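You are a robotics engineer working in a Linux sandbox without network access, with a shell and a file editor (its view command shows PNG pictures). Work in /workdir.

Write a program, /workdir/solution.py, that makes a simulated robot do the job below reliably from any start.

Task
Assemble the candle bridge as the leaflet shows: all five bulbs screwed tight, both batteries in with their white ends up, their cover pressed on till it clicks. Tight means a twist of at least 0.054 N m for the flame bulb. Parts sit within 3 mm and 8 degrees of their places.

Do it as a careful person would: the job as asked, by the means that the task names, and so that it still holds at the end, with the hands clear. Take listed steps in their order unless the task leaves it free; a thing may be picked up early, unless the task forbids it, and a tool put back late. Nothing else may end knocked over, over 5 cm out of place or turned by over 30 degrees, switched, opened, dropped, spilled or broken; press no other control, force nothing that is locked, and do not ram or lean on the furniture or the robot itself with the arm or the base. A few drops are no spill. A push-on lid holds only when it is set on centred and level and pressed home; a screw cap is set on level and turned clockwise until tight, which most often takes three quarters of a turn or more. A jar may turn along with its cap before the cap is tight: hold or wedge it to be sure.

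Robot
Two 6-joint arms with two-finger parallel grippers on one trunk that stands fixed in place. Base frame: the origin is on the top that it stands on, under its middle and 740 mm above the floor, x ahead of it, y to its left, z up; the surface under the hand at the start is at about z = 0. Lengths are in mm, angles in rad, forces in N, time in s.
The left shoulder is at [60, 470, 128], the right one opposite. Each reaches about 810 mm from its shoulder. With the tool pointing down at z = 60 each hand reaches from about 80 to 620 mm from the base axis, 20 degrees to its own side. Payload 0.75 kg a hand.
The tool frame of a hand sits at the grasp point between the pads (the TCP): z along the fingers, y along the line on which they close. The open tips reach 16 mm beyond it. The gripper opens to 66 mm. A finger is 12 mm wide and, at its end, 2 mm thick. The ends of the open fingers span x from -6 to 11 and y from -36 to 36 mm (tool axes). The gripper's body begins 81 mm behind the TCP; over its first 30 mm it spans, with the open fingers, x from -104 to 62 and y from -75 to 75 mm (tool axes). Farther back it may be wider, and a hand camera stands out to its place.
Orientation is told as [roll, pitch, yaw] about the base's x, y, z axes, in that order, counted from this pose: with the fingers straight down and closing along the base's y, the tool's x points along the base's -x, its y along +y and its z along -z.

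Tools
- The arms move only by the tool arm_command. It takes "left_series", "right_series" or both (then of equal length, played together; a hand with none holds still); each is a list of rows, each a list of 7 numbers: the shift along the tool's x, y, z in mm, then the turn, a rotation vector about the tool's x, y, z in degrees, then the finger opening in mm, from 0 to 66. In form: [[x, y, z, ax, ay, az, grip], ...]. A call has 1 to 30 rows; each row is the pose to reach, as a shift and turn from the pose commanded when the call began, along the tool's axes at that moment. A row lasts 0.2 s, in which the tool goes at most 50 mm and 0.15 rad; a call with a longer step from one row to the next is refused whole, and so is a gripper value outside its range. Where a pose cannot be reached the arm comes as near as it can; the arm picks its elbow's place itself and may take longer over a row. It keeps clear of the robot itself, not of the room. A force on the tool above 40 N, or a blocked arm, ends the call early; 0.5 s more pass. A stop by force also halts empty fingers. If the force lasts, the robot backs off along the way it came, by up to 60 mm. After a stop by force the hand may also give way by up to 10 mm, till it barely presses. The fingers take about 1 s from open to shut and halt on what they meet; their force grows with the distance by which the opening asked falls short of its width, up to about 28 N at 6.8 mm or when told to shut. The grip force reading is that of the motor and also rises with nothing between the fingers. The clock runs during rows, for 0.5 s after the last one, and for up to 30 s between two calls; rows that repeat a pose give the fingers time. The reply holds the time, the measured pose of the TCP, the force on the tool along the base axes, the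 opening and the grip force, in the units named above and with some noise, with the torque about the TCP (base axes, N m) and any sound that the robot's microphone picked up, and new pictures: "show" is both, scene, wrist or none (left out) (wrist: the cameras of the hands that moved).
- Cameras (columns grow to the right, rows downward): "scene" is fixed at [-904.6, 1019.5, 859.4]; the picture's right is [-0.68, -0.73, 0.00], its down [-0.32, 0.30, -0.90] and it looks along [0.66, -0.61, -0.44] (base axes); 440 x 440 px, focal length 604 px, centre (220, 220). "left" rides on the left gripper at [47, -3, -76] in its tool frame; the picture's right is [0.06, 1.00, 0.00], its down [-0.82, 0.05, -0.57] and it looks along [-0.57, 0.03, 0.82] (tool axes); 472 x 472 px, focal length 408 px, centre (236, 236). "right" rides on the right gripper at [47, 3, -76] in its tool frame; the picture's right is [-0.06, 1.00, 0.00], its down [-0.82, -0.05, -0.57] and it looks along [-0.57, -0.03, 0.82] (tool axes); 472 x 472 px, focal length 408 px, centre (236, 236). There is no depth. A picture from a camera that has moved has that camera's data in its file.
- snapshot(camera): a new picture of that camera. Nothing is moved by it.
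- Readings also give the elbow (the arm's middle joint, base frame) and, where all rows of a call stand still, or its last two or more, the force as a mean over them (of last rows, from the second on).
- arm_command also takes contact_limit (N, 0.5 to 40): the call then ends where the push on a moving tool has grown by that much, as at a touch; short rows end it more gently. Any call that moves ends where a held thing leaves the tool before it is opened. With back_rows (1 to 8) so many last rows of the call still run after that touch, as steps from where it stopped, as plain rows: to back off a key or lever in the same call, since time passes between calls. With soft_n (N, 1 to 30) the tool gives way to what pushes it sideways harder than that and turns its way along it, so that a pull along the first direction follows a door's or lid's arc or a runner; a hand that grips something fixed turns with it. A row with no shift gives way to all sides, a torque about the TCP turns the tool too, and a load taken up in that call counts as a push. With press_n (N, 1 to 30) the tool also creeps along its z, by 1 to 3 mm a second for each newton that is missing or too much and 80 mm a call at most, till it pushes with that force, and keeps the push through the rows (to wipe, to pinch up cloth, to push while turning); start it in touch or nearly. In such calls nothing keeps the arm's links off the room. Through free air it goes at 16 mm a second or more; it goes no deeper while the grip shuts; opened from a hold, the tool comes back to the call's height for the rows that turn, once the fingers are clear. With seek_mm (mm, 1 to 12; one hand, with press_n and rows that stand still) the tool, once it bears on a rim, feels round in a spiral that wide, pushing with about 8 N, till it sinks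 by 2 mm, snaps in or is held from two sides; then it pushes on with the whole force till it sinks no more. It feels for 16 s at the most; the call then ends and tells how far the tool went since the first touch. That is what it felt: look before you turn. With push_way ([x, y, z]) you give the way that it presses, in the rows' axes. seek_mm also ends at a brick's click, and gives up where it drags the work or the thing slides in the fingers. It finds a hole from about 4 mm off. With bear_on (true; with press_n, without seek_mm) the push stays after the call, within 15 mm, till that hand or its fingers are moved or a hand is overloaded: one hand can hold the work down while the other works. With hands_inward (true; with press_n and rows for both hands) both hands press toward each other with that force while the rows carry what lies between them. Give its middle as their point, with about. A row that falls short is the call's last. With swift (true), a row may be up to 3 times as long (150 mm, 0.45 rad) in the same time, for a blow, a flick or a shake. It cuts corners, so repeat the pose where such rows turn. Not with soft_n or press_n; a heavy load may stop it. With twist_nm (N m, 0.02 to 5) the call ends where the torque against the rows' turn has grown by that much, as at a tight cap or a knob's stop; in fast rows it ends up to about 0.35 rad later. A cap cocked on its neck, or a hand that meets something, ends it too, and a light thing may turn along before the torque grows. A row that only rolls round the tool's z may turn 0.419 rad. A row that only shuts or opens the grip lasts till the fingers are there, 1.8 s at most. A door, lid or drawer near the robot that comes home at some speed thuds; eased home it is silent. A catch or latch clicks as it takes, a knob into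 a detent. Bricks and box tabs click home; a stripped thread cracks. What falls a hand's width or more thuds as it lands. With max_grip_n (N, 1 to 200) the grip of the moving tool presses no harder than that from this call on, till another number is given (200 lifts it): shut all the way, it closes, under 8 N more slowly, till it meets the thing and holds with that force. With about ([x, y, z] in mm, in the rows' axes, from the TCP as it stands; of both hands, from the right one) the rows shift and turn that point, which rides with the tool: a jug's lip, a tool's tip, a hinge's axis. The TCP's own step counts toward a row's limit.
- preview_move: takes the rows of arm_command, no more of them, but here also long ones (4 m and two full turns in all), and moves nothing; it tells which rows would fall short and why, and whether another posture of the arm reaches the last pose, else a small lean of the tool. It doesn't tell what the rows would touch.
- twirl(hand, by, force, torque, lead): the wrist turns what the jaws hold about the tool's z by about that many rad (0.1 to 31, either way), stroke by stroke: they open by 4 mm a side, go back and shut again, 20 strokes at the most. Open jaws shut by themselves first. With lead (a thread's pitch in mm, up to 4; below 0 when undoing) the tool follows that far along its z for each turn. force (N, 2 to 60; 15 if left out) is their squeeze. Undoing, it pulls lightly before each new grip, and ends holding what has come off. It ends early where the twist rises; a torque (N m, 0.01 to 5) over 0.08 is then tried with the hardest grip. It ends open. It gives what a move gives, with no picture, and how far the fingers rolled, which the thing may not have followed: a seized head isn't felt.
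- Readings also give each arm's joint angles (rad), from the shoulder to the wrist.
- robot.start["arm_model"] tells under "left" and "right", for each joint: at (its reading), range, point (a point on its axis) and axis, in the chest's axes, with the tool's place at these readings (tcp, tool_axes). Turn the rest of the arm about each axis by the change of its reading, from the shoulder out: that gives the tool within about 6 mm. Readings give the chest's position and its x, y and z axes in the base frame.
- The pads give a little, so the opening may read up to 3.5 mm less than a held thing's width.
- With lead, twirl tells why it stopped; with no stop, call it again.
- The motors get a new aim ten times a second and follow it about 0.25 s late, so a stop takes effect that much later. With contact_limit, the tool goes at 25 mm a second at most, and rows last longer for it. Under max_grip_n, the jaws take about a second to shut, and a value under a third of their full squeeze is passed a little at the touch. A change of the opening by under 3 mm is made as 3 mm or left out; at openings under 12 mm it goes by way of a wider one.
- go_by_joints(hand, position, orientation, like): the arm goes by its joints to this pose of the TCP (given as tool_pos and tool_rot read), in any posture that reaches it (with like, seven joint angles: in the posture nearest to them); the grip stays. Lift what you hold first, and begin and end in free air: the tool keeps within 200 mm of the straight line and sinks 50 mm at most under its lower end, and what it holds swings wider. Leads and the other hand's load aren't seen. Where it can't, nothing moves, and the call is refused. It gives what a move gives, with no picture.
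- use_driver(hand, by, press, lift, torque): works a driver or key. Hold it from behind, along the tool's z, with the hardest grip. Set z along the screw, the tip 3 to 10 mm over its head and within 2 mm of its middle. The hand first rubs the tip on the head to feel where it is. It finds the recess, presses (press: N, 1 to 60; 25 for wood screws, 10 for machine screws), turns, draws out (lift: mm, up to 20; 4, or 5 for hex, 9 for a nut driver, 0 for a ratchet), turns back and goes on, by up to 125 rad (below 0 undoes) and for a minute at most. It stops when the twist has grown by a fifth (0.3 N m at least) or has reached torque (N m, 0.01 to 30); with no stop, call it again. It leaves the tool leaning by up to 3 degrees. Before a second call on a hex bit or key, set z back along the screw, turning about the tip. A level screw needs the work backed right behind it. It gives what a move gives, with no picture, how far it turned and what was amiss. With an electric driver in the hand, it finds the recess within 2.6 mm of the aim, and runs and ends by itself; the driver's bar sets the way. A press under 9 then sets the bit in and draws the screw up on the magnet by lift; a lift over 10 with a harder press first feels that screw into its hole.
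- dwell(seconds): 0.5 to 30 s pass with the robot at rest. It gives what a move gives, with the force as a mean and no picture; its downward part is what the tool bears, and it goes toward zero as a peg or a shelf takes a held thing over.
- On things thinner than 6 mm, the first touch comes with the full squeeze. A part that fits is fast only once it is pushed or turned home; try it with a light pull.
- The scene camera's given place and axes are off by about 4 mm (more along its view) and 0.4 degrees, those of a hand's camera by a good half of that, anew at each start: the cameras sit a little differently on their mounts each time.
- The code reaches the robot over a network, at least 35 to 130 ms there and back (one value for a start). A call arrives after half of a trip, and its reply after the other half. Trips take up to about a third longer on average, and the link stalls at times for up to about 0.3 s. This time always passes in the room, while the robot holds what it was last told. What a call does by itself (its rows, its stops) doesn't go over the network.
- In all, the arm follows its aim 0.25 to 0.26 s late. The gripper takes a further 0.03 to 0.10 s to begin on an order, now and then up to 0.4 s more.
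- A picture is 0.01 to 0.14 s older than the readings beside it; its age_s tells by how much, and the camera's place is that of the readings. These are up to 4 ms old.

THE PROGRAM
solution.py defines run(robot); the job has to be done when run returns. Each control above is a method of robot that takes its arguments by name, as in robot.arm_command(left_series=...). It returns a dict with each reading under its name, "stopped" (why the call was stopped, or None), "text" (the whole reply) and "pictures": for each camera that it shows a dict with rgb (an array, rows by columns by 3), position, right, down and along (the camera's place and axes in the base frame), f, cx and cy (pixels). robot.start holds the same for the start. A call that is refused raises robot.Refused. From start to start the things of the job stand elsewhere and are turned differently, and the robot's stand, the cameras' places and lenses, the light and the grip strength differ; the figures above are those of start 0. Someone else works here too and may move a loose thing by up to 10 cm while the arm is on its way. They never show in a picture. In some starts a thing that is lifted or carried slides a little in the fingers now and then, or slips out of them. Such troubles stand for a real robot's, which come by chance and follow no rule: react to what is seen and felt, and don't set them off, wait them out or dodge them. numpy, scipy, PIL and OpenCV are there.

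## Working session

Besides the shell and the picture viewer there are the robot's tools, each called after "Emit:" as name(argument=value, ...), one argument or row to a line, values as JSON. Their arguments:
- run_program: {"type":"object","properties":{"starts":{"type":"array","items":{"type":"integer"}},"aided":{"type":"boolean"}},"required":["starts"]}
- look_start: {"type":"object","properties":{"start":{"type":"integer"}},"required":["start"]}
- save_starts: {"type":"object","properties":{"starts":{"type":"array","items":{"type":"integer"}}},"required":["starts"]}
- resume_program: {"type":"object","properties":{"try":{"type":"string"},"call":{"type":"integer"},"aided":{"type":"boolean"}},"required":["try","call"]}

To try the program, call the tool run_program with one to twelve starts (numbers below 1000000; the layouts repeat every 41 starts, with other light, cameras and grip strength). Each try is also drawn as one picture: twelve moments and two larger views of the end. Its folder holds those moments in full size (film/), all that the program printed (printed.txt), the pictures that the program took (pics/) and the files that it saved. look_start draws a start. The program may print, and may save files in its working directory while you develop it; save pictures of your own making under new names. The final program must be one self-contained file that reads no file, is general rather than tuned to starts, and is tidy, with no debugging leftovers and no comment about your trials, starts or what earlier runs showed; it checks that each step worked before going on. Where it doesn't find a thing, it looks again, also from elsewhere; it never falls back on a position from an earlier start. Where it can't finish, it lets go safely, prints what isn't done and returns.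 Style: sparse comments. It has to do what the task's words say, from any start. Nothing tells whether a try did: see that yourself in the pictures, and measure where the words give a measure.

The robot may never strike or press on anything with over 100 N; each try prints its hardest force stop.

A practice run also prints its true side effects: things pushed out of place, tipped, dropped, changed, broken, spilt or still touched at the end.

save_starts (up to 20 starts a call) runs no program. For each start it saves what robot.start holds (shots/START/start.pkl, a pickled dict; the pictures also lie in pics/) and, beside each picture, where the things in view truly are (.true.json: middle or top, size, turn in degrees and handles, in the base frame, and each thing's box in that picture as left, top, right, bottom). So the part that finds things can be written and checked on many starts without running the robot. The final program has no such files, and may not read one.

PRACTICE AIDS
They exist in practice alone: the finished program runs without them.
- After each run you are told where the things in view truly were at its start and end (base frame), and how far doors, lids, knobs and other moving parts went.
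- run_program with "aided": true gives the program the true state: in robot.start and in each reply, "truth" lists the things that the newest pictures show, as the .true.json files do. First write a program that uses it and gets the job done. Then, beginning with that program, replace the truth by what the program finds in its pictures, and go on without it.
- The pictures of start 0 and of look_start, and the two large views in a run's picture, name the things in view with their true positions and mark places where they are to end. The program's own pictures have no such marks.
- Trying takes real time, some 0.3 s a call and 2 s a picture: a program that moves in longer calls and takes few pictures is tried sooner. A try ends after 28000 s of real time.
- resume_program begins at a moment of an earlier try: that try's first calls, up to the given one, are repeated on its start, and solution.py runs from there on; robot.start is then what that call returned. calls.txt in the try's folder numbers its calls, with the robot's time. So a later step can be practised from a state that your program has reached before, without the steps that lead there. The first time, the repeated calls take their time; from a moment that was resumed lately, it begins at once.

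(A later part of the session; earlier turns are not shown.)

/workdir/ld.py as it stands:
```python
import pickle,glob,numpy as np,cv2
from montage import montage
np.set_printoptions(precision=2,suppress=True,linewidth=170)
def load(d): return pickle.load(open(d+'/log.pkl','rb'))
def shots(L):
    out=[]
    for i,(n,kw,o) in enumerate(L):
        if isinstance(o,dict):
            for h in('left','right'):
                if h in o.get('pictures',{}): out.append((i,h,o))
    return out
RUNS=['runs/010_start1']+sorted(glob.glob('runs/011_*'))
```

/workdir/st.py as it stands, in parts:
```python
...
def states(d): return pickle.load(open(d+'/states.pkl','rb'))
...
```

Emit:
run_program(
  starts=[544,545,546,547,548,550,554,559,561,562],
)

```text
start 544: the program ran to its end; ended at 1266 s after 647 calls; force stops 0; side effects: none; picture: runs/054_start544/film.png
truly, at the start (base frame, mm): candle bridge middle [324.0, -63.0, 64.0], turned -95.0 degrees; candle collar middle [182.0, 125.0, 13.0], turned -156.0 degrees; candle sleeve middle [503.0, 306.0, 11.0], turned 95.0 degrees; candle sleeve middle [427.0, 242.0, 32.0], turned 77.0 degrees; candle collar middle [152.0, 243.0, 7.0], turned -78.0 degrees; candle sleeve middle [340.0, 385.0, 32.0], turned -97.0 degrees; candle collar middle [286.0, 389.0, 13.0], turned -143.0 degrees; candle sleeve middle [353.0, 250.0, 32.0], turned -137.0 degrees; candle collar middle [438.0, 352.0, 15.0], turned 100.0 degrees; candle sleeve middle [287.0, 154.0, 32.0], turned 127.0 degrees; battery middle [289.0, -236.0, 33.0], turned 66.0 degrees; battery middle [355.0, -327.0, 33.0], turned -15.0 degrees; flame bulb middle [163.0, -239.0, 26.0], turned -180.0 degrees; flame bulb middle [226.0, -276.0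, 34.0], turned 135.0 degrees; flame bulb middle [184.0, -343.0, 34.0], turned -146.0 degrees; flame bulb middle [308.0, -456.0, 34.0], turned 149.0 degrees
truly, at the end (base frame, mm): candle bridge middle [236.0, -29.0, 64.0], turned -160.0 degrees; candle collar middle [141.0, -94.0, 37.0], turned 44.0 degrees; candle sleeve middle [247.0, -57.0, 103.0], turned 128.0 degrees; candle collar middle [247.0, -57.0, 73.0], turned 143.0 degrees; candle sleeve middle [353.0, -19.0, 67.0], turned 16.0 degrees; candle collar middle [299.0, -38.0, 55.0], turned -15.0 degrees; candle sleeve middle [194.0, -76.0, 85.0], turned 75.0 degrees; candle collar middle [194.0, -76.0, 55.0], turned 43.0 degrees; candle sleeve middle [300.0, -38.0, 85.0], turned -101.0 degrees; candle collar middle [352.0, -20.0, 37.0], turned -168.0 degrees; candle sleeve middle [142.0, -95.0, 67.0], turned 104.0 degrees; flame bulb middle [299.0, -38.0, 127.0], turned 145.0 degrees; flame bulb middle [194.0, -76.0, 127.0], turned -174.0 degrees; flame bulb middle [247.0, -57.0, 145.0], turned -147.0 degrees; flame bulb middle [141.0, -95.0, 109.0], turned 122.0 degrees; battery cover middle [224.0, 5.0, 56.0], turned 19.0 degrees
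The candle bridge is assembled.

start 545: the program ran to its end; ended at 1312 s after 647 calls; force stops 0; side effects: none; picture: runs/054_start545/film.png
truly, at the start (base frame, mm): candle bridge middle [241.0, 32.0, 64.0], turned 126.0 degrees; candle collar middle [245.0, 265.0, 15.0], turned -90.0 degrees; candle sleeve middle [351.0, 183.0, 11.0], turned -180.0 degrees; candle collar middle [165.0, 362.0, 11.0], turned -32.0 degrees; candle sleeve middle [514.0, 281.0, 11.0], turned -91.0 degrees; candle collar middle [174.0, 245.0, 13.0], turned 57.0 degrees; candle sleeve middle [387.0, 396.0, 32.0], turned -136.0 degrees; candle collar middle [344.0, 479.0, 15.0], turned 23.0 degrees; candle sleeve middle [414.0, 295.0, 32.0], turned -75.0 degrees; candle collar middle [282.0, 380.0, 15.0], turned -100.0 degrees; candle sleeve middle [323.0, 256.0, 32.0], turned -73.0 degrees; battery middle [313.0, -267.0, 33.0], turned -110.0 degrees; flame bulb middle [190.0, -268.0, 34.0], turned 153.0 degrees; flame bulb middle [194.0, -158.0, 34.0], turned -149.0 degrees; flame bulb middle [219.0, -315.0, 34.0], turned 118.0 degrees; flame bulb middle [357.0, -239.0, 34.0], turned 155.0 degrees
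truly, at the end (base frame, mm): candle bridge middle [229.0, -50.0, 64.0], turned -166.0 degrees; candle collar middle [128.0, -107.0, 37.0], turned 68.0 degrees; candle sleeve middle [182.0, -93.0, 85.0], turned 109.0 degrees; candle collar middle [236.0, -80.0, 73.0], turned 114.0 degrees; candle sleeve middle [236.0, -79.0, 103.0], turned -111.0 degrees; candle collar middle [182.0, -93.0, 55.0], turned -111.0 degrees; candle sleeve middle [291.0, -66.0, 85.0], turned 70.0 degrees; candle collar middle [345.0, -53.0, 37.0], turned 83.0 degrees; candle sleeve middle [128.0, -107.0, 67.0], turned -135.0 degrees; candle collar middle [290.0, -65.0, 55.0], turned 71.0 degrees; candle sleeve middle [345.0, -52.0, 67.0], turned 118.0 degrees; flame bulb middle [182.0, -93.0, 127.0], turned 114.0 degrees; flame bulb middle [345.0, -52.0, 109.0], turned 86.0 degrees; flame bulb middle [236.0, -79.0, 145.0], turned 115.0 degrees; flame bulb middle [291.0, -66.0, 127.0], turned -176.0 degrees; flame bulb middle [128.0, -106.0, 109.0], turned -24.0 degrees
The candle bridge is assembled.

start 546: the program ran to its end; ended at 1286 s after 659 calls; force stops 0; side effects: none; picture: runs/054_start546/film.png
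truly, at the start (base frame, mm): candle bridge middle [369.0, -20.0, 64.0], turned -86.0 degrees; candle collar middle [160.0, 202.0, 7.0], turned -78.0 degrees; candle sleeve middle [317.0, 184.0, 32.0], turned 51.0 degrees; candle collar middle [282.0, 412.0, 15.0], turned 58.0 degrees; candle sleeve middle [323.0, 314.0, 32.0], turned 89.0 degrees; candle collar middle [141.0, 314.0, 7.0], turned 14.0 degrees; candle sleeve middle [432.0, 461.0, 11.0], turned 0.0 degrees; candle collar middle [538.0, 313.0, 12.0], turned 89.0 degrees; candle sleeve middle [503.0, 180.0, 32.0], turned -98.0 degrees; candle collar middle [398.0, 267.0, 15.0], turned 115.0 degrees; battery middle [562.0, -386.0, 7.0], turned 90.0 degrees; battery middle [483.0, -325.0, 33.0], turned 72.0 degrees; flame bulb middle [214.0, -238.0, 26.0], turned 176.0 degrees; flame bulb middle [217.0, -358.0, 26.0], turned -21.0 degrees; flame bulb middle [404.0, -260.0, 34.0], turned -15.0 degrees; flame bulb middle [526.0, -328.0, 34.0], turned 153.0 degrees
truly, at the end (base frame, mm): candle bridge middle [237.0, -34.0, 64.0], turned -164.0 degrees; candle collar middle [352.0, -32.0, 37.0], turned 72.0 degrees; candle sleeve middle [137.0, -93.0, 67.0], turned 4.0 degrees; candle collar middle [299.0, -47.0, 55.0], turned -121.0 degrees; candle sleeve middle [298.0, -47.0, 85.0], turned -76.0 degrees; candle collar middle [191.0, -78.0, 55.0], turned -130.0 degrees; candle sleeve middle [245.0, -63.0, 103.0], turned -145.0 degrees; candle collar middle [245.0, -62.0, 73.0], turned 1.0 degrees; candle sleeve middle [352.0, -32.0, 67.0], turned -146.0 degrees; candle collar middle [137.0, -93.0, 37.0], turned 105.0 degrees; candle sleeve middle [191.0, -78.0, 85.0], turned -19.0 degrees; flame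 bulb middle [191.0, -78.0, 127.0], turned 38.0 degrees; flame bulb middle [299.0, -47.0, 127.0], turned 149.0 degrees; flame bulb middle [245.0, -62.0, 145.0], turned -25.0 degrees; flame bulb middle [137.0, -93.0, 109.0], turned -97.0 degrees; flame bulb middle [352.0, -32.0, 109.0], turned 177.0 degrees
The candle bridge is assembled.

start 547: the program ran to its end; ended at 1398 s after 704 calls; force stops 0; side effects: none; picture: runs/054_start547/film.png
truly, at the start (base frame, mm): candle bridge middle [302.0, 24.0, 64.0], turned -19.0 degrees; candle collar middle [228.0, 291.0, 15.0], turned 127.0 degrees; candle sleeve middle [304.0, 406.0, 32.0], turned 59.0 degrees; candle sleeve middle [300.0, 334.0, 32.0], turned -168.0 degrees; candle sleeve middle [441.0, 276.0, 32.0], turned 1.0 degrees; candle collar middle [320.0, 265.0, 15.0], turned -90.0 degrees; candle sleeve middle [513.0, 414.0, 11.0], turned -88.0 degrees; candle sleeve middle [349.0, 322.0, 32.0], turned 157.0 degrees; battery middle [323.0, -349.0, 33.0], turned -48.0 degrees; battery middle [434.0, -98.0, 7.0], turned -180.0 degrees; flame bulb middle [194.0, -157.0, 34.0], turned 23.0 degrees; flame bulb middle [241.0, -140.0, 34.0], turned 90.0 degrees; flame bulb middle [450.0, -252.0, 34.0], turned 120.0 degrees; flame bulb middle [292.0, -293.0, 34.0], turned -101.0 degrees; battery cover middle [369.0, -398.0, 21.0], turned -98.0 degrees; parts board middle [330.0, 350.0, 12.0], turned -90.0 degrees
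truly, at the end (base frame, mm): candle bridge middle [233.0, -28.0, 64.0], turned -164.0 degrees; candle collar middle [296.0, -42.0, 55.0], turned 13.0 degrees; candle sleeve middle [188.0, -72.0, 85.0], turned 178.0 degrees; candle collar middle [188.0, -72.0, 55.0], turned 135.0 degrees; candle sleeve middle [295.0, -42.0, 85.0], turned -48.0 degrees; candle collar middle [242.0, -58.0, 73.0], turned 136.0 degrees; candle collar middle [350.0, -27.0, 37.0], turned 59.0 degrees; candle sleeve middle [242.0, -57.0, 103.0], turned -63.0 degrees; candle collar middle [134.0, -87.0, 37.0], turned -133.0 degrees; candle sleeve middle [134.0, -87.0, 67.0], turned -121.0 degrees; flame bulb middle [349.0, -27.0, 109.0], turned 56.0 degrees; flame bulb middle [134.0, -87.0, 109.0], turned 102.0 degrees; flame bulb middle [241.0, -57.0, 145.0], turned -94.0 degrees; flame bulb middle [187.0, -72.0, 127.0], turned -61.0 degrees; battery cover middle [224.0, 7.0, 56.0], turned -165.0 degrees; parts board middle [330.0, 350.0, 12.0], turned -90.0 degrees
The candle bridge is assembled.

start 548: the program ran to its end; ended at 1258 s after 676 calls; force stops 0; side effects: none; picture: runs/054_start548/film.png
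truly, at the start (base frame, mm): candle bridge middle [321.0, 52.0, 64.0], turned -69.0 degrees; candle collar middle [182.0, 263.0, 15.0], turned 103.0 degrees; candle sleeve middle [369.0, 358.0, 32.0], turned 121.0 degrees; candle collar middle [204.0, 472.0, 15.0], turned -93.0 degrees; candle sleeve middle [450.0, 284.0, 32.0], turned -177.0 degrees; candle collar middle [172.0, 324.0, 12.0], turned -103.0 degrees; candle sleeve middle [469.0, 513.0, 11.0], turned 175.0 degrees; candle collar middle [308.0, 316.0, 15.0], turned -177.0 degrees; candle sleeve middle [476.0, 338.0, 32.0], turned -87.0 degrees; candle collar middle [362.0, 411.0, 15.0], turned -4.0 degrees; candle sleeve middle [417.0, 375.0, 32.0], turned -105.0 degrees; battery middle [392.0, -381.0, 33.0], turned -133.0 degrees; battery middle [396.0, -263.0, 33.0], turned -57.0 degrees; flame bulb middle [182.0, -182.0, 17.0], turned -92.0 degrees; flame bulb middle [220.0, -144.0, 34.0], turned -43.0 degrees; flame bulb middle [159.0, -239.0, 26.0], turned -144.0 degrees
truly, at the end (base frame, mm): candle bridge middle [236.0, -29.0, 64.0], turned -164.0 degrees; candle collar middle [298.0, -42.0, 55.0], turned -5.0 degrees; candle sleeve middle [298.0, -42.0, 85.0], turned -137.0 degrees; candle collar middle [191.0, -73.0, 55.0], turned -67.0 degrees; candle sleeve middle [352.0, -26.0, 67.0], turned 122.0 degrees; candle collar middle [245.0, -58.0, 73.0], turned 47.0 degrees; candle sleeve middle [244.0, -57.0, 103.0], turned 14.0 degrees; candle collar middle [351.0, -26.0, 37.0], turned -37.0 degrees; candle sleeve middle [137.0, -89.0, 67.0], turned -164.0 degrees; candle collar middle [136.0, -89.0, 37.0], turned 93.0 degrees; candle sleeve middle [191.0, -73.0, 85.0], turned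 -36.0 degrees; flame bulb middle [298.0, -42.0, 127.0], turned -142.0 degrees; flame bulb middle [137.0, -89.0, 109.0], turned 80.0 degrees; flame bulb middle [244.0, -57.0, 145.0], turned -174.0 degrees; flame bulb middle [191.0, -73.0, 127.0], turned 82.0 degrees; flame bulb middle [352.0, -26.0, 109.0], turned -93.0 degrees
The candle bridge is assembled.

start 550: the program ran to its end; ended at 1237 s after 656 calls; force stops 0; side effects: none; picture: runs/054_start550/film.png
truly, at the start (base frame, mm): candle bridge middle [269.0, -12.0, 64.0], turned -86.0 degrees; candle collar middle [178.0, 190.0, 15.0], turned -39.0 degrees; candle sleeve middle [353.0, 144.0, 11.0], turned 1.0 degrees; candle collar middle [182.0, 260.0, 15.0], turned 29.0 degrees; candle sleeve middle [357.0, 268.0, 32.0], turned -119.0 degrees; candle collar middle [206.0, 398.0, 15.0], turned -142.0 degrees; candle sleeve middle [416.0, 203.0, 32.0], turned 129.0 degrees; candle collar middle [452.0, 314.0, 15.0], turned -108.0 degrees; candle sleeve middle [301.0, 334.0, 32.0], turned 112.0 degrees; candle collar middle [274.0, 198.0, 15.0], turned -50.0 degrees; candle sleeve middle [314.0, 459.0, 11.0], turned 0.0 degrees; battery middle [339.0, -450.0, 25.0], turned -125.0 degrees; battery middle [454.0, -379.0, 33.0], turned -102.0 degrees; flame bulb middle [148.0, -336.0, 26.0], turned -24.0 degrees; flame bulb middle [151.0, -283.0, 26.0], turned -91.0 degrees; flame bulb middle [249.0, -396.0, 34.0], turned 89.0 degrees
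truly, at the end (base frame, mm): candle bridge middle [232.0, -34.0, 64.0], turned -165.0 degrees; candle collar middle [294.0, -49.0, 55.0], turned 101.0 degrees; candle sleeve middle [186.0, -77.0, 85.0], turned 154.0 degrees; candle collar middle [186.0, -77.0, 55.0], turned -115.0 degrees; candle sleeve middle [132.0, -92.0, 67.0], turned 149.0 degrees; candle collar middle [240.0, -63.0, 73.0], turned -14.0 degrees; candle sleeve middle [348.0, -34.0, 67.0], turned 76.0 degrees; candle collar middle [132.0, -92.0, 37.0], turned -40.0 degrees; candle sleeve middle [294.0, -49.0, 85.0], turned -112.0 degrees; candle collar middle [348.0, -34.0, 37.0], turned 99.0 degrees; candle sleeve middle [240.0, -63.0, 103.0], turned -146.0 degrees; flame bulb middle [240.0, -63.0, 145.0], turned -36.0 degrees; flame bulb middle [294.0, -49.0, 127.0], turned -121.0 degrees; flame bulb middle [132.0, -92.0, 109.0], turned -94.0 degrees; flame bulb middle [186.0, -78.0, 127.0], turned 67.0 degrees; flame bulb middle [348.0, -34.0, 109.0], turned 53.0 degrees
The candle bridge is assembled.

start 554: the program ran to its end; ended at 1478 s after 733 calls; force stops 0; side effects: none; picture: runs/054_start554/film.png
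truly, at the start (base frame, mm): candle bridge middle [218.0, -10.0, 64.0], turned -165.0 degrees; candle collar middle [165.0, 196.0, 15.0], turned 158.0 degrees; candle sleeve middle [271.0, 317.0, 32.0], turned 75.0 degrees; candle sleeve middle [282.0, 464.0, 11.0], turned 179.0 degrees; candle collar middle [169.0, 340.0, 15.0], turned -134.0 degrees; candle sleeve middle [335.0, 174.0, 32.0], turned 179.0 degrees; candle collar middle [418.0, 295.0, 15.0], turned 138.0 degrees; candle sleeve middle [321.0, 345.0, 32.0], turned -135.0 degrees; candle collar middle [261.0, 242.0, 15.0], turned 180.0 degrees; candle sleeve middle [409.0, 418.0, 32.0], turned 138.0 degrees; battery middle [275.0, -321.0, 33.0], turned -117.0 degrees; battery middle [240.0, -407.0, 33.0], turned -72.0 degrees; flame bulb middle [169.0, -130.0, 9.0], turned -2.0 degrees; flame bulb middle [327.0, -294.0, 34.0], turned -36.0 degrees; flame bulb middle [391.0, -423.0, 34.0], turned 8.0 degrees; battery cover middle [387.0, -215.0, 22.0], turned 167.0 degrees
truly, at the end (base frame, mm): candle bridge middle [266.0, -24.0, 64.0], turned 175.0 degrees; candle collar middle [375.0, -62.0, 37.0], turned -165.0 degrees; candle sleeve middle [208.0, -50.0, 85.0], turned 170.0 degrees; candle collar middle [208.0, -49.0, 55.0], turned 99.0 degrees; candle sleeve middle [264.0, -54.0, 103.0], turned 5.0 degrees; candle collar middle [263.0, -54.0, 73.0], turned -1.0 degrees; candle sleeve middle [153.0, -45.0, 67.0], turned 180.0 degrees; candle collar middle [152.0, -45.0, 37.0], turned 106.0 degrees; candle collar middle [319.0, -59.0, 55.0], turned 58.0 degrees; candle sleeve middle [376.0, -63.0, 67.0], turned -111.0 degrees; flame bulb middle [208.0, -49.0, 127.0], turned -9.0 degrees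; flame bulb middle [376.0, -63.0, 109.0], turned -164.0 degrees; flame bulb middle [152.0, -45.0, 109.0], turned -76.0 degrees; battery cover middle [269.0, 12.0, 56.0], turned 175.0 degrees; parts board middle [280.0, -310.0, 12.0], turned -90.0 degrees; parts board middle [280.0, 300.0, 12.0], turned -90.0 degrees
The candle bridge is assembled.

start 559: the program ran to its end; ended at 1396 s after 683 calls; force stops 0; side effects: none; picture: runs/054_start559/film.png
truly, at the start (base frame, mm): candle bridge middle [345.0, 2.0, 64.0], turned -6.0 degrees; candle collar middle [284.0, 429.0, 15.0], turned -146.0 degrees; candle sleeve middle [540.0, 457.0, 11.0], turned -29.0 degrees; candle collar middle [186.0, 197.0, 7.0], turned -72.0 degrees; candle sleeve middle [458.0, 183.0, 32.0], turned 160.0 degrees; candle collar middle [280.0, 237.0, 15.0], turned -78.0 degrees; candle sleeve middle [331.0, 237.0, 32.0], turned -117.0 degrees; candle collar middle [381.0, 178.0, 15.0], turned 27.0 degrees; candle sleeve middle [562.0, 343.0, 11.0], turned 89.0 degrees; candle collar middle [393.0, 387.0, 15.0], turned 165.0 degrees; candle sleeve middle [571.0, 267.0, 11.0], turned -89.0 degrees; battery middle [423.0, -150.0, 7.0], turned 0.0 degrees; battery middle [413.0, -336.0, 33.0], turned -162.0 degrees; flame bulb middle [238.0, -287.0, 34.0], turned -20.0 degrees; flame bulb middle [167.0, -234.0, 9.0], turned -88.0 degrees; flame bulb middle [250.0, -329.0, 34.0], turned -125.0 degrees
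truly, at the end (base frame, mm): candle bridge middle [251.0, -88.0, 64.0], turned 19.0 degrees; candle collar middle [241.0, -60.0, 73.0], turned -45.0 degrees; candle sleeve middle [294.0, -42.0, 85.0], turned 3.0 degrees; candle collar middle [348.0, -24.0, 37.0], turned 28.0 degrees; candle sleeve middle [347.0, -24.0, 67.0], turned 154.0 degrees; candle collar middle [188.0, -78.0, 55.0], turned 77.0 degrees; candle sleeve middle [135.0, -96.0, 67.0], turned -89.0 degrees; candle collar middle [135.0, -95.0, 37.0], turned 8.0 degrees; candle sleeve middle [241.0, -60.0, 103.0], turned 173.0 degrees; candle collar middle [294.0, -42.0, 55.0], turned -166.0 degrees; candle sleeve middle [188.0, -77.0, 85.0], turned -8.0 degrees; flame bulb middle [188.0, -78.0, 127.0], turned -62.0 degrees; flame bulb middle [241.0, -60.0, 145.0], turned 5.0 degrees; flame bulb middle [294.0, -42.0, 127.0], turned -99.0 degrees; flame bulb middle [135.0, -95.0, 109.0], turned -35.0 degrees; flame bulb middle [347.0, -24.0, 109.0], turned 96.0 degrees
The candle bridge is assembled.

start 561: the program ran to its end; ended at 1212 s after 645 calls; force stops 0; side effects: none; picture: runs/054_start561/film.png
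truly, at the start (base frame, mm): candle bridge middle [295.0, -15.0, 64.0], turned 53.0 degrees; candle collar middle [295.0, 215.0, 15.0], turned -90.0 degrees; candle sleeve middle [427.0, 304.0, 32.0], turned -48.0 degrees; candle collar middle [235.0, 196.0, 15.0], turned 123.0 degrees; candle sleeve middle [347.0, 220.0, 32.0], turned 14.0 degrees; candle collar middle [233.0, 284.0, 15.0], turned -42.0 degrees; candle sleeve middle [562.0, 311.0, 11.0], turned 92.0 degrees; candle collar middle [350.0, 329.0, 15.0], turned -5.0 degrees; candle sleeve middle [306.0, 425.0, 32.0], turned 52.0 degrees; candle collar middle [435.0, 421.0, 15.0], turned 16.0 degrees; candle sleeve middle [407.0, 345.0, 32.0], turned 105.0 degrees; battery middle [407.0, -375.0, 33.0], turned -51.0 degrees; battery middle [509.0, -250.0, 33.0], turned 25.0 degrees; flame bulb middle [246.0, -351.0, 34.0], turned 54.0 degrees; flame bulb middle [397.0, -281.0, 34.0], turned 123.0 degrees; flame bulb middle [399.0, -448.0, 26.0], turned -95.0 degrees
truly, at the end (base frame, mm): candle bridge middle [255.0, -84.0, 64.0], turned 16.0 degrees; candle collar middle [354.0, -24.0, 37.0], turned 101.0 degrees; candle sleeve middle [194.0, -71.0, 85.0], turned 13.0 degrees; candle collar middle [193.0, -71.0, 55.0], turned -2.0 degrees; candle sleeve middle [140.0, -86.0, 67.0], turned 23.0 degrees; candle collar middle [247.0, -56.0, 73.0], turned -171.0 degrees; candle sleeve middle [247.0, -56.0, 103.0], turned -168.0 degrees; candle collar middle [301.0, -40.0, 55.0], turned 31.0 degrees; candle sleeve middle [301.0, -40.0, 85.0], turned 154.0 degrees; candle collar middle [140.0, -86.0, 37.0], turned 4.0 degrees; candle sleeve middle [355.0, -24.0, 67.0], turned 116.0 degrees; flame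 bulb middle [193.0, -71.0, 127.0], turned 16.0 degrees; flame bulb middle [355.0, -24.0, 109.0], turned -19.0 degrees; flame bulb middle [139.0, -86.0, 109.0], turned 155.0 degrees; battery cover middle [265.0, -118.0, 56.0], turned 16.0 degrees; parts board middle [380.0, -310.0, 12.0], turned -90.0 degrees
The candle bridge is assembled.

start 562: the program ran to its end; ended at 1363 s after 699 calls; force stops 0; side effects: none; picture: runs/054_start562/film.png
truly, at the start (base frame, mm): candle bridge middle [265.0, -65.0, 64.0], turned -9.0 degrees; candle collar middle [144.0, 265.0, 11.0], turned -120.0 degrees; candle collar middle [194.0, 196.0, 15.0], turned -84.0 degrees; candle sleeve middle [278.0, 145.0, 32.0], turned 159.0 degrees; candle collar middle [200.0, 349.0, 15.0], turned -63.0 degrees; candle sleeve middle [397.0, 310.0, 32.0], turned -30.0 degrees; candle collar middle [452.0, 242.0, 15.0], turned -106.0 degrees; candle sleeve middle [337.0, 236.0, 32.0], turned 58.0 degrees; candle collar middle [282.0, 225.0, 15.0], turned 159.0 degrees; candle sleeve middle [410.0, 373.0, 32.0], turned -65.0 degrees; battery middle [313.0, -491.0, 33.0], turned -99.0 degrees; battery middle [296.0, -228.0, 25.0], turned 29.0 degrees; flame bulb middle [210.0, -464.0, 17.0], turned -76.0 degrees; flame bulb middle [197.0, -269.0, 34.0], turned -114.0 degrees; flame bulb middle [151.0, -232.0, 26.0], turned 3.0 degrees; flame bulb middle [338.0, -324.0, 34.0], turned -142.0 degrees
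truly, at the end (base frame, mm): candle bridge middle [253.0, -90.0, 64.0], turned 14.0 degrees; candle collar middle [300.0, -47.0, 55.0], turned 96.0 degrees; candle sleeve middle [246.0, -61.0, 103.0], turned -83.0 degrees; candle collar middle [355.0, -34.0, 37.0], turned 57.0 degrees; candle sleeve middle [138.0, -89.0, 67.0], turned 140.0 degrees; candle collar middle [247.0, -61.0, 73.0], turned 109.0 degrees; candle sleeve middle [301.0, -47.0, 85.0], turned -126.0 degrees; candle collar middle [138.0, -88.0, 37.0], turned -159.0 degrees; candle sleeve middle [355.0, -33.0, 67.0], turned 165.0 degrees; candle collar middle [192.0, -75.0, 55.0], turned -61.0 degrees; candle sleeve middle [192.0, -74.0, 85.0], turned 155.0 degrees; flame bulb middle [246.0, -61.0, 145.0], turned 79.0 degrees; flame bulb middle [301.0, -47.0, 127.0], turned -131.0 degrees; flame bulb middle [192.0, -74.0, 127.0], turned -49.0 degrees; flame bulb middle [355.0, -34.0, 109.0], turned 75.0 degrees; flame bulb middle [138.0, -88.0, 109.0], turned -123.0 degrees
The candle bridge is assembled.
```

```bash
cd /workdir; python3 rep.py 054 | grep -v " load \| down \| at \[\|NOTE route [3-8]\." | cut -c1-170 | awk '/^==/{n=0} {if(n++<14)print}' | head -60
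```

```text
== runs/054_start544 slots 18 real 1479.53 cpu 150.14 things 18
== runs/054_start545 slots 18 real 1553.58 cpu 171.09 things 18
  245 [9 sleeve] NOTE binds
== runs/054_start546 slots 18 real 1462.8 cpu 152.04 things 18
  135 [4 collar] STALLED
== runs/054_start547 slots 18 real 1582.8 cpu 164.53 things 18
  54 [1 battery] TROUBLE the battery is not where it was pick
  56 [1 battery] new battery [ 437.99 -467.89 7.21] -0.0 0.81
  61 [1 battery] NOTE route 10.67 [25.6, 32.4, 25.6, 13.2]
  71 [1 battery] STALLED
  80 [1 battery] STALLED
  88 [1 battery] STALLED
  96 [1 battery] STALLED
  104 [1 battery] STALLED
  112 [1 battery] STALLED
  120 [1 battery] STALLED
  129 [1 battery] STALLED
== runs/054_start548 slots 18 real 1476.5 cpu 150.94 things 18
  359 [14 bulb] bridge 0.46 653 [-0.65 0.72 -0.01 -0.09 0.03 0.63]
== runs/054_start550 slots 18 real 1468.2 cpu 161.12 things 18
  125 [4 collar] STALLED
== runs/054_start554 slots 18 real 1699.41 cpu 187.15 things 18
  142 [5 collar] NOTE route 9.59 [7.6, 40.0, 12.4, 39.9]
  339 [13 bulb] STALLED
  346 [13 bulb] STALLED
  354 [13 bulb] STALLED
  362 [13 bulb] STALLED
  369 [13 bulb] STALLED
  377 [13 bulb] STALLED
  384 [13 bulb] STALLED
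  392 [13 bulb] STALLED
  400 [13 bulb] STALLED
  407 [13 bulb] STALLED
  408 [13 bulb] TROUBLE the bulb does not go in insert
== runs/054_start559 slots 18 real 1599.33 cpu 178.01 things 18
  71 [1 battery] seen battery 0.94 36 1909 0.94 [ 0.08 0.24 -2.79 -0.56 0.19 0. ]
  279 [11 sleeve] HEARD thud
  280 [11 sleeve] STOP left stopped in row 7 (left hand): the held thing left the tool; the commanded pose is now the measured one None [ 9.6 -4.7 2.6]
  281 [11 sleeve] TROUBLE stopped in row 7 (left hand): the held thing left the tool; the commanded pose is now the measured one follow
  283 [11 sleeve] new sleeve [497.07 387.46 19.05] 0.02 0.94
== runs/054_start561 slots 18 real 1409.11 cpu 151.15 things 18
  185 [6 collar] seen collar 0.66 114 7837 0.89 [ 0.71 -0.25 -2.93 -0.55 -0.54 -0.08]
== runs/054_start562 slots 18 real 1560.22 cpu 176.33 things 18
  102 [3 collar] STALLED
  110 [3 collar] STALLED
  118 [3 collar] STALLED
  131 [3 collar] STOP left left hand out of reach, approached as far as the arm can row 4 (row 4: the arm would meet the robot's body; short by 6.0 mm and 0.0 rad) [-0
  132 [3 collar] TROUBLE left hand out of reach, approached as far as the arm can follow
  134 [3 collar] NOTE route 2.61 [-67.2, 12.4, 17.6, 24.0]
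```

```bash
cd /workdir; sed -n 53,80p runs/054_start547/dbg.txt | cut -c1-150; echo ...;  sed -n 81,145p runs/054_start547/dbg.txt | grep -v "down 10\|down 5\|load\|seat gap" | cut -c1-130
```

```text
      peek peek_01_pick.png
TROUBLE the battery is not where it was pick
lead battery [ 435. -470.    7.]
  new battery [ 437.99 -467.89    7.21] -0.0 0.81
  pick battery right [ 437.99 -467.89    7.21] up -0.00 lean 38 cost 14.51 score 0.5 76 [-0.35  0.6   1.91 -0.   -0.07 -0.58]
      peek peek_02_pick.png
    at [-0.34  0.41 -0.27  0.01  0.02  0.19] [21.3 -5.3 -5.2]
    grip 13.3 19.1
NOTE route 10.67 [25.6, 32.4, 25.6, 13.2]
    load 0.94 31 [ 2.53 -0.17  1.86  0.03  7.56  0.03]
    bridge 0.88 264 [ 0.7   0.69  0.04 -0.14  0.    0.03]
    load 0.95 32 [ 0.17  0.   -0.26  0.    0.18 -0.  ]
    bridge 0.84 218 [-0.21 -0.35 -0.08  0.04 -0.02 -0.01]
    seat gap 3.0
    down 10 [ 0.39 -0.49  0.96 -0.55 -0.02  0.07]
    down 5 [ 0.69 -0.61  0.53 -0.16 -0.11 -0.01]
    down -4.5 [ 0.15  0.83  2.47  0.31  0.03 -0.1 ] [ 2.6 17.   4.9]
    down -8 [ 0.21  1.48  5.56  0.51  0.03 -0.12] [ 1.5 11.2  7.7]
    STALLED
    load 0.96 31 [ 0.12 -0.01 -0.11  0.01  0.17  0.02]
    bridge 0.79 210 [-0.06  0.19  0.11  0.07  0.   -0.03]
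    seat gap 2.89
    down 10 [-0.16  1.28  3.28  0.16 -0.11 -0.  ]
    down 5 [ 0.28 -0.87 -3.24 -0.36 -0.22  0.12]
    down -4.5 [ 1.09 -1.55  2.06 -0.22 -0.41  0.01] [ 3.1 29.6  9.1]
    down -8 [ 1.63 -1.63  5.4  -0.03 -0.63 -0.08] [ 3.  16.3  9.1]
    down -12 [ 2.19 -0.79  9.29  0.63 -0.81 -0.01] [ 2.6 23.2 14.2]
    STALLED
...
    bridge 0.81 206 [ 0.36 -0.3  -0.04 -0.04 -0.   -0.05]
    down -4.5 [-0.23 -1.13  2.4  -0.58  0.24 -0.45] [ 4.  33.9  1.4]
    down -8 [ 0.11 -0.76  5.53 -0.05 -0.29 -0.27] [ 5.1 31.4  4.9]
    STALLED
    bridge 0.84 220 [-0.25  0.08 -0.17 -0.    0.    0.04]
    down -4.5 [ 0.12 -0.6   2.51  0.04 -0.07  0.14] [ 3.8 29.7  9.1]
    down -8 [ 0.7  -0.42  5.95  0.28 -0.23  0.19] [ 3.3 18.7  8.4]
    STALLED
    bridge 0.81 211 [ 0.29 -0.1   0.04  0.01 -0.01 -0.02]
    down -4.5 [ 0.04 -0.58  2.09 -0.19 -0.14 -0.09] [ 2.5 25.  15.2]
    down -8 [ 0.84 -0.49  5.59  0.   -0.28 -0.06] [-0.7 12.4 14.1]
    STALLED
    bridge 0.82 217 [-0.32 -0.1   0.11 -0.02  0.01  0.02]
    down -4.5 [-0.08  0.08  2.3   0.26  0.3  -0.39] [1.5 7.6 1.6]
    down -8 [ 0.46  0.72  5.55  0.49  0.18 -0.29] [ 2.6 26.5 11.1]
    STALLED
    bridge 0.77 212 [ 0.13  0.28 -0.17  0.03  0.    0.  ]
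    down -4.5 [-0.26  0.44  2.22  0.13 -0.57  0.17] [-2.2 -2.7  6.1]
    down -8 [ 0.14  0.07  5.65  0.09 -0.86 -0.05] [ 0.7 21.8 17.5]
    STALLED
    bridge 0.81 211 [-0.17 -0.09  0.14 -0.01 -0.    0.03]
    down -4.5 [ 1.04 -0.13  1.6   0.08 -0.49  0.06] [ 2.7 26.9 14.9]
    down -8 [ 2.51 -0.39  4.89  0.02 -1.13  0.19] [ 1.9 14.1 15.2]
    down -12 [ 4.53 -0.78  8.27  0.17 -1.8   0.26] [ 3.1 18.3 18.8]
    STALLED
    bridge 0.83 194 [ 0.21 -0.   -0.21 -0.03  0.02  0.07]
    down -4.5 [-0.65  0.61 -0.81  1.63 -0.01  1.13] [ -2.3 -16.9   1.4]
    down -8 [-0.18  1.03  0.05  1.29  0.04  0.92] [ -2.5 -32.7  -2.3]
    lower [-0.45  0.77 15.28  0.37 -0.17  0.07] [ -1.8 -11.2   1.3]
    lower [-0.52  0.46  5.99  0.28 -0.22  0.11] [-1.   4.1  4.6]
    lower [-0.74  0.53 -0.47  0.23 -0.34 -0.02] [-0.6 20.8 10.3]
    bridge 0.86 317 [-0.09  0.31  0.17 -0.13 -0.01 -0.  ]
    seen battery 0.99 38 1927 0.93 [ 0.13 -0.05 -1.86  0.13  0.37 -0.01]
CHECKPOINT 150
SLOT 2 cover
  pick cover right [ 373.05 -398.47   21.55] up 0.97 lean 0 cost 3.11 score 0.89 158 [ 0.1  -0.82  1.15  1.71 -0.26  0.11]
```

```bash
cd /workdir; sed -n 48,53p runs/054_start547/dbg.txt | cut -c1-150; python3 - <<'E'
from st import *
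L=load('runs/054_start547'); S=states('runs/054_start547'); print(sorted(S)[:5]); print([i for i in range(60,100) if L[i][2].get('pictures')])
E
```

```text
    bridge 0.71 359 [-0.01 -0.06  0.13  0.06 -0.12 -0.16]
    seen battery 0.96 41 2314 0.54 [-0.46 -0.13 -1.61  0.21 -0.3   0.  ]
CHECKPOINT 76
SLOT 1 battery
  pick battery right [ 435. -470.    7.] up 0.00 lean -52 cost 4.5 score 0.28 109 [ 0.7   1.26 -0.28  0.37  0.52  7.31]
      peek peek_01_pick.png
[31, 76, 150, 172, 197]
[65, 66, 71, 76, 77, 79, 80, 88, 89, 95]
```

```bash
cd /workdir && ls && wc -l src/*.py solution.py && diff -rq src src_bak_051; ls runs | tail -12
```

```text
__pycache__
ba0.py
ba1.pkl
ba1.py
build.sh
c1.pkl
c2.pkl
cal0.pkl
cal0.py
cal1.py
cal1_base.pkl
cal1_both.pkl
cal1_flex.pkl
cal1_plain.pkl
cal2.py
cal2_base.pkl
cal2_both.pkl
cal2_flex.pkl
cal2_plain.pkl
cast.pkl
core.py
dev.py
ds.pkl
ds.py
e1.txt
e2.txt
err0.py
err1.py
final.py
fitself.py
fitself2.py
fitself3.py
fitself4.py
fitself5.py
fitself6.py
fitself7.py
fr.py
hull.py
kin.py
lag.pkl
lag.py
lag1.py
lag2.py
lag3.py
lag4.py
lag5.py
ld.py
lds.py
mc.py
mc_b.txt
mc_s.txt
modelfit.py
montage.py
o0.txt
o1.txt
p1.py
p2.py
p3.py
p40.py
p41.py
p42.py
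p43.py
p44.py
p45.py
p46.py
p47.py
p48.py
p49.py
p50.py
p51.py
p52.py
p53.py
p54.py
p55.py
pal.pkl
pal0.py
pal1.py
pics
pm.pkl
rep.py
replay.py
runs
self.pkl
self10.py
self11.py
self8.pkl
self8.py
self9.py
self9_1.pkl
self9_2.pkl
self9_3.pkl
shots
solution.py
solution_030.py
solution_040.py
src
src_bak_027
src_bak_030
src_bak_034
src_bak_051
src_drag
st.py
start0
stat1.py
stat2.py
stat3.py
stat4.py
stat5.py
stats.py
sub.py
t.py
t30.py
t31.py
t32.py
t33.py
t34.py
t35.py
t36.py
t37.py
t38.py
t39.py
t40.py
t41.py
t42.py
t43.py
t44.py
t45.py
t50.py
t51.py
t52.py
t53.py
t54.py
t55.py
t56.py
t57.py
t58.py
t59.py
t60.py
t61.py
t62.py
t63.py
t64.py
t65.py
t66.py
t67.py
t68.py
t69.py
tfind.py
tidy.py
tl.py
tplan.py
tr.py
tsurv.py
tw.py
unused.py
v
v.png
vis0.py
w0.txt
w1.txt
worst.py
worst2.py
   159 src/a_base.py
   148 src/b_shapes.py
   291 src/c_vision.py
   226 src/d_arm.py
   192 src/e_world.py
   136 src/e_xfind.py
   296 src/e_zplan.py
   101 src/f_survey.py
   373 src/g_handle.py
   201 src/h_build.py
    47 src/rec.py
     2 src/x_all.py
    18 src/x_close.py
    40 src/x_collect.py
     6 src/x_cover.py
    32 src/x_one.py
    29 src/x_probe.py
     8 src/x_resume.py
    23 src/x_screw.py
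     5 src/x_skew.py
    10 src/x_step.py
     8 src/x_three.py
  2173 solution.py
  4524 total
Only in src: x_resume.py
052_start540
053_start502
054_start544
054_start545
054_start546
054_start547
054_start548
054_start550
054_start554
054_start559
054_start561
054_start562
```

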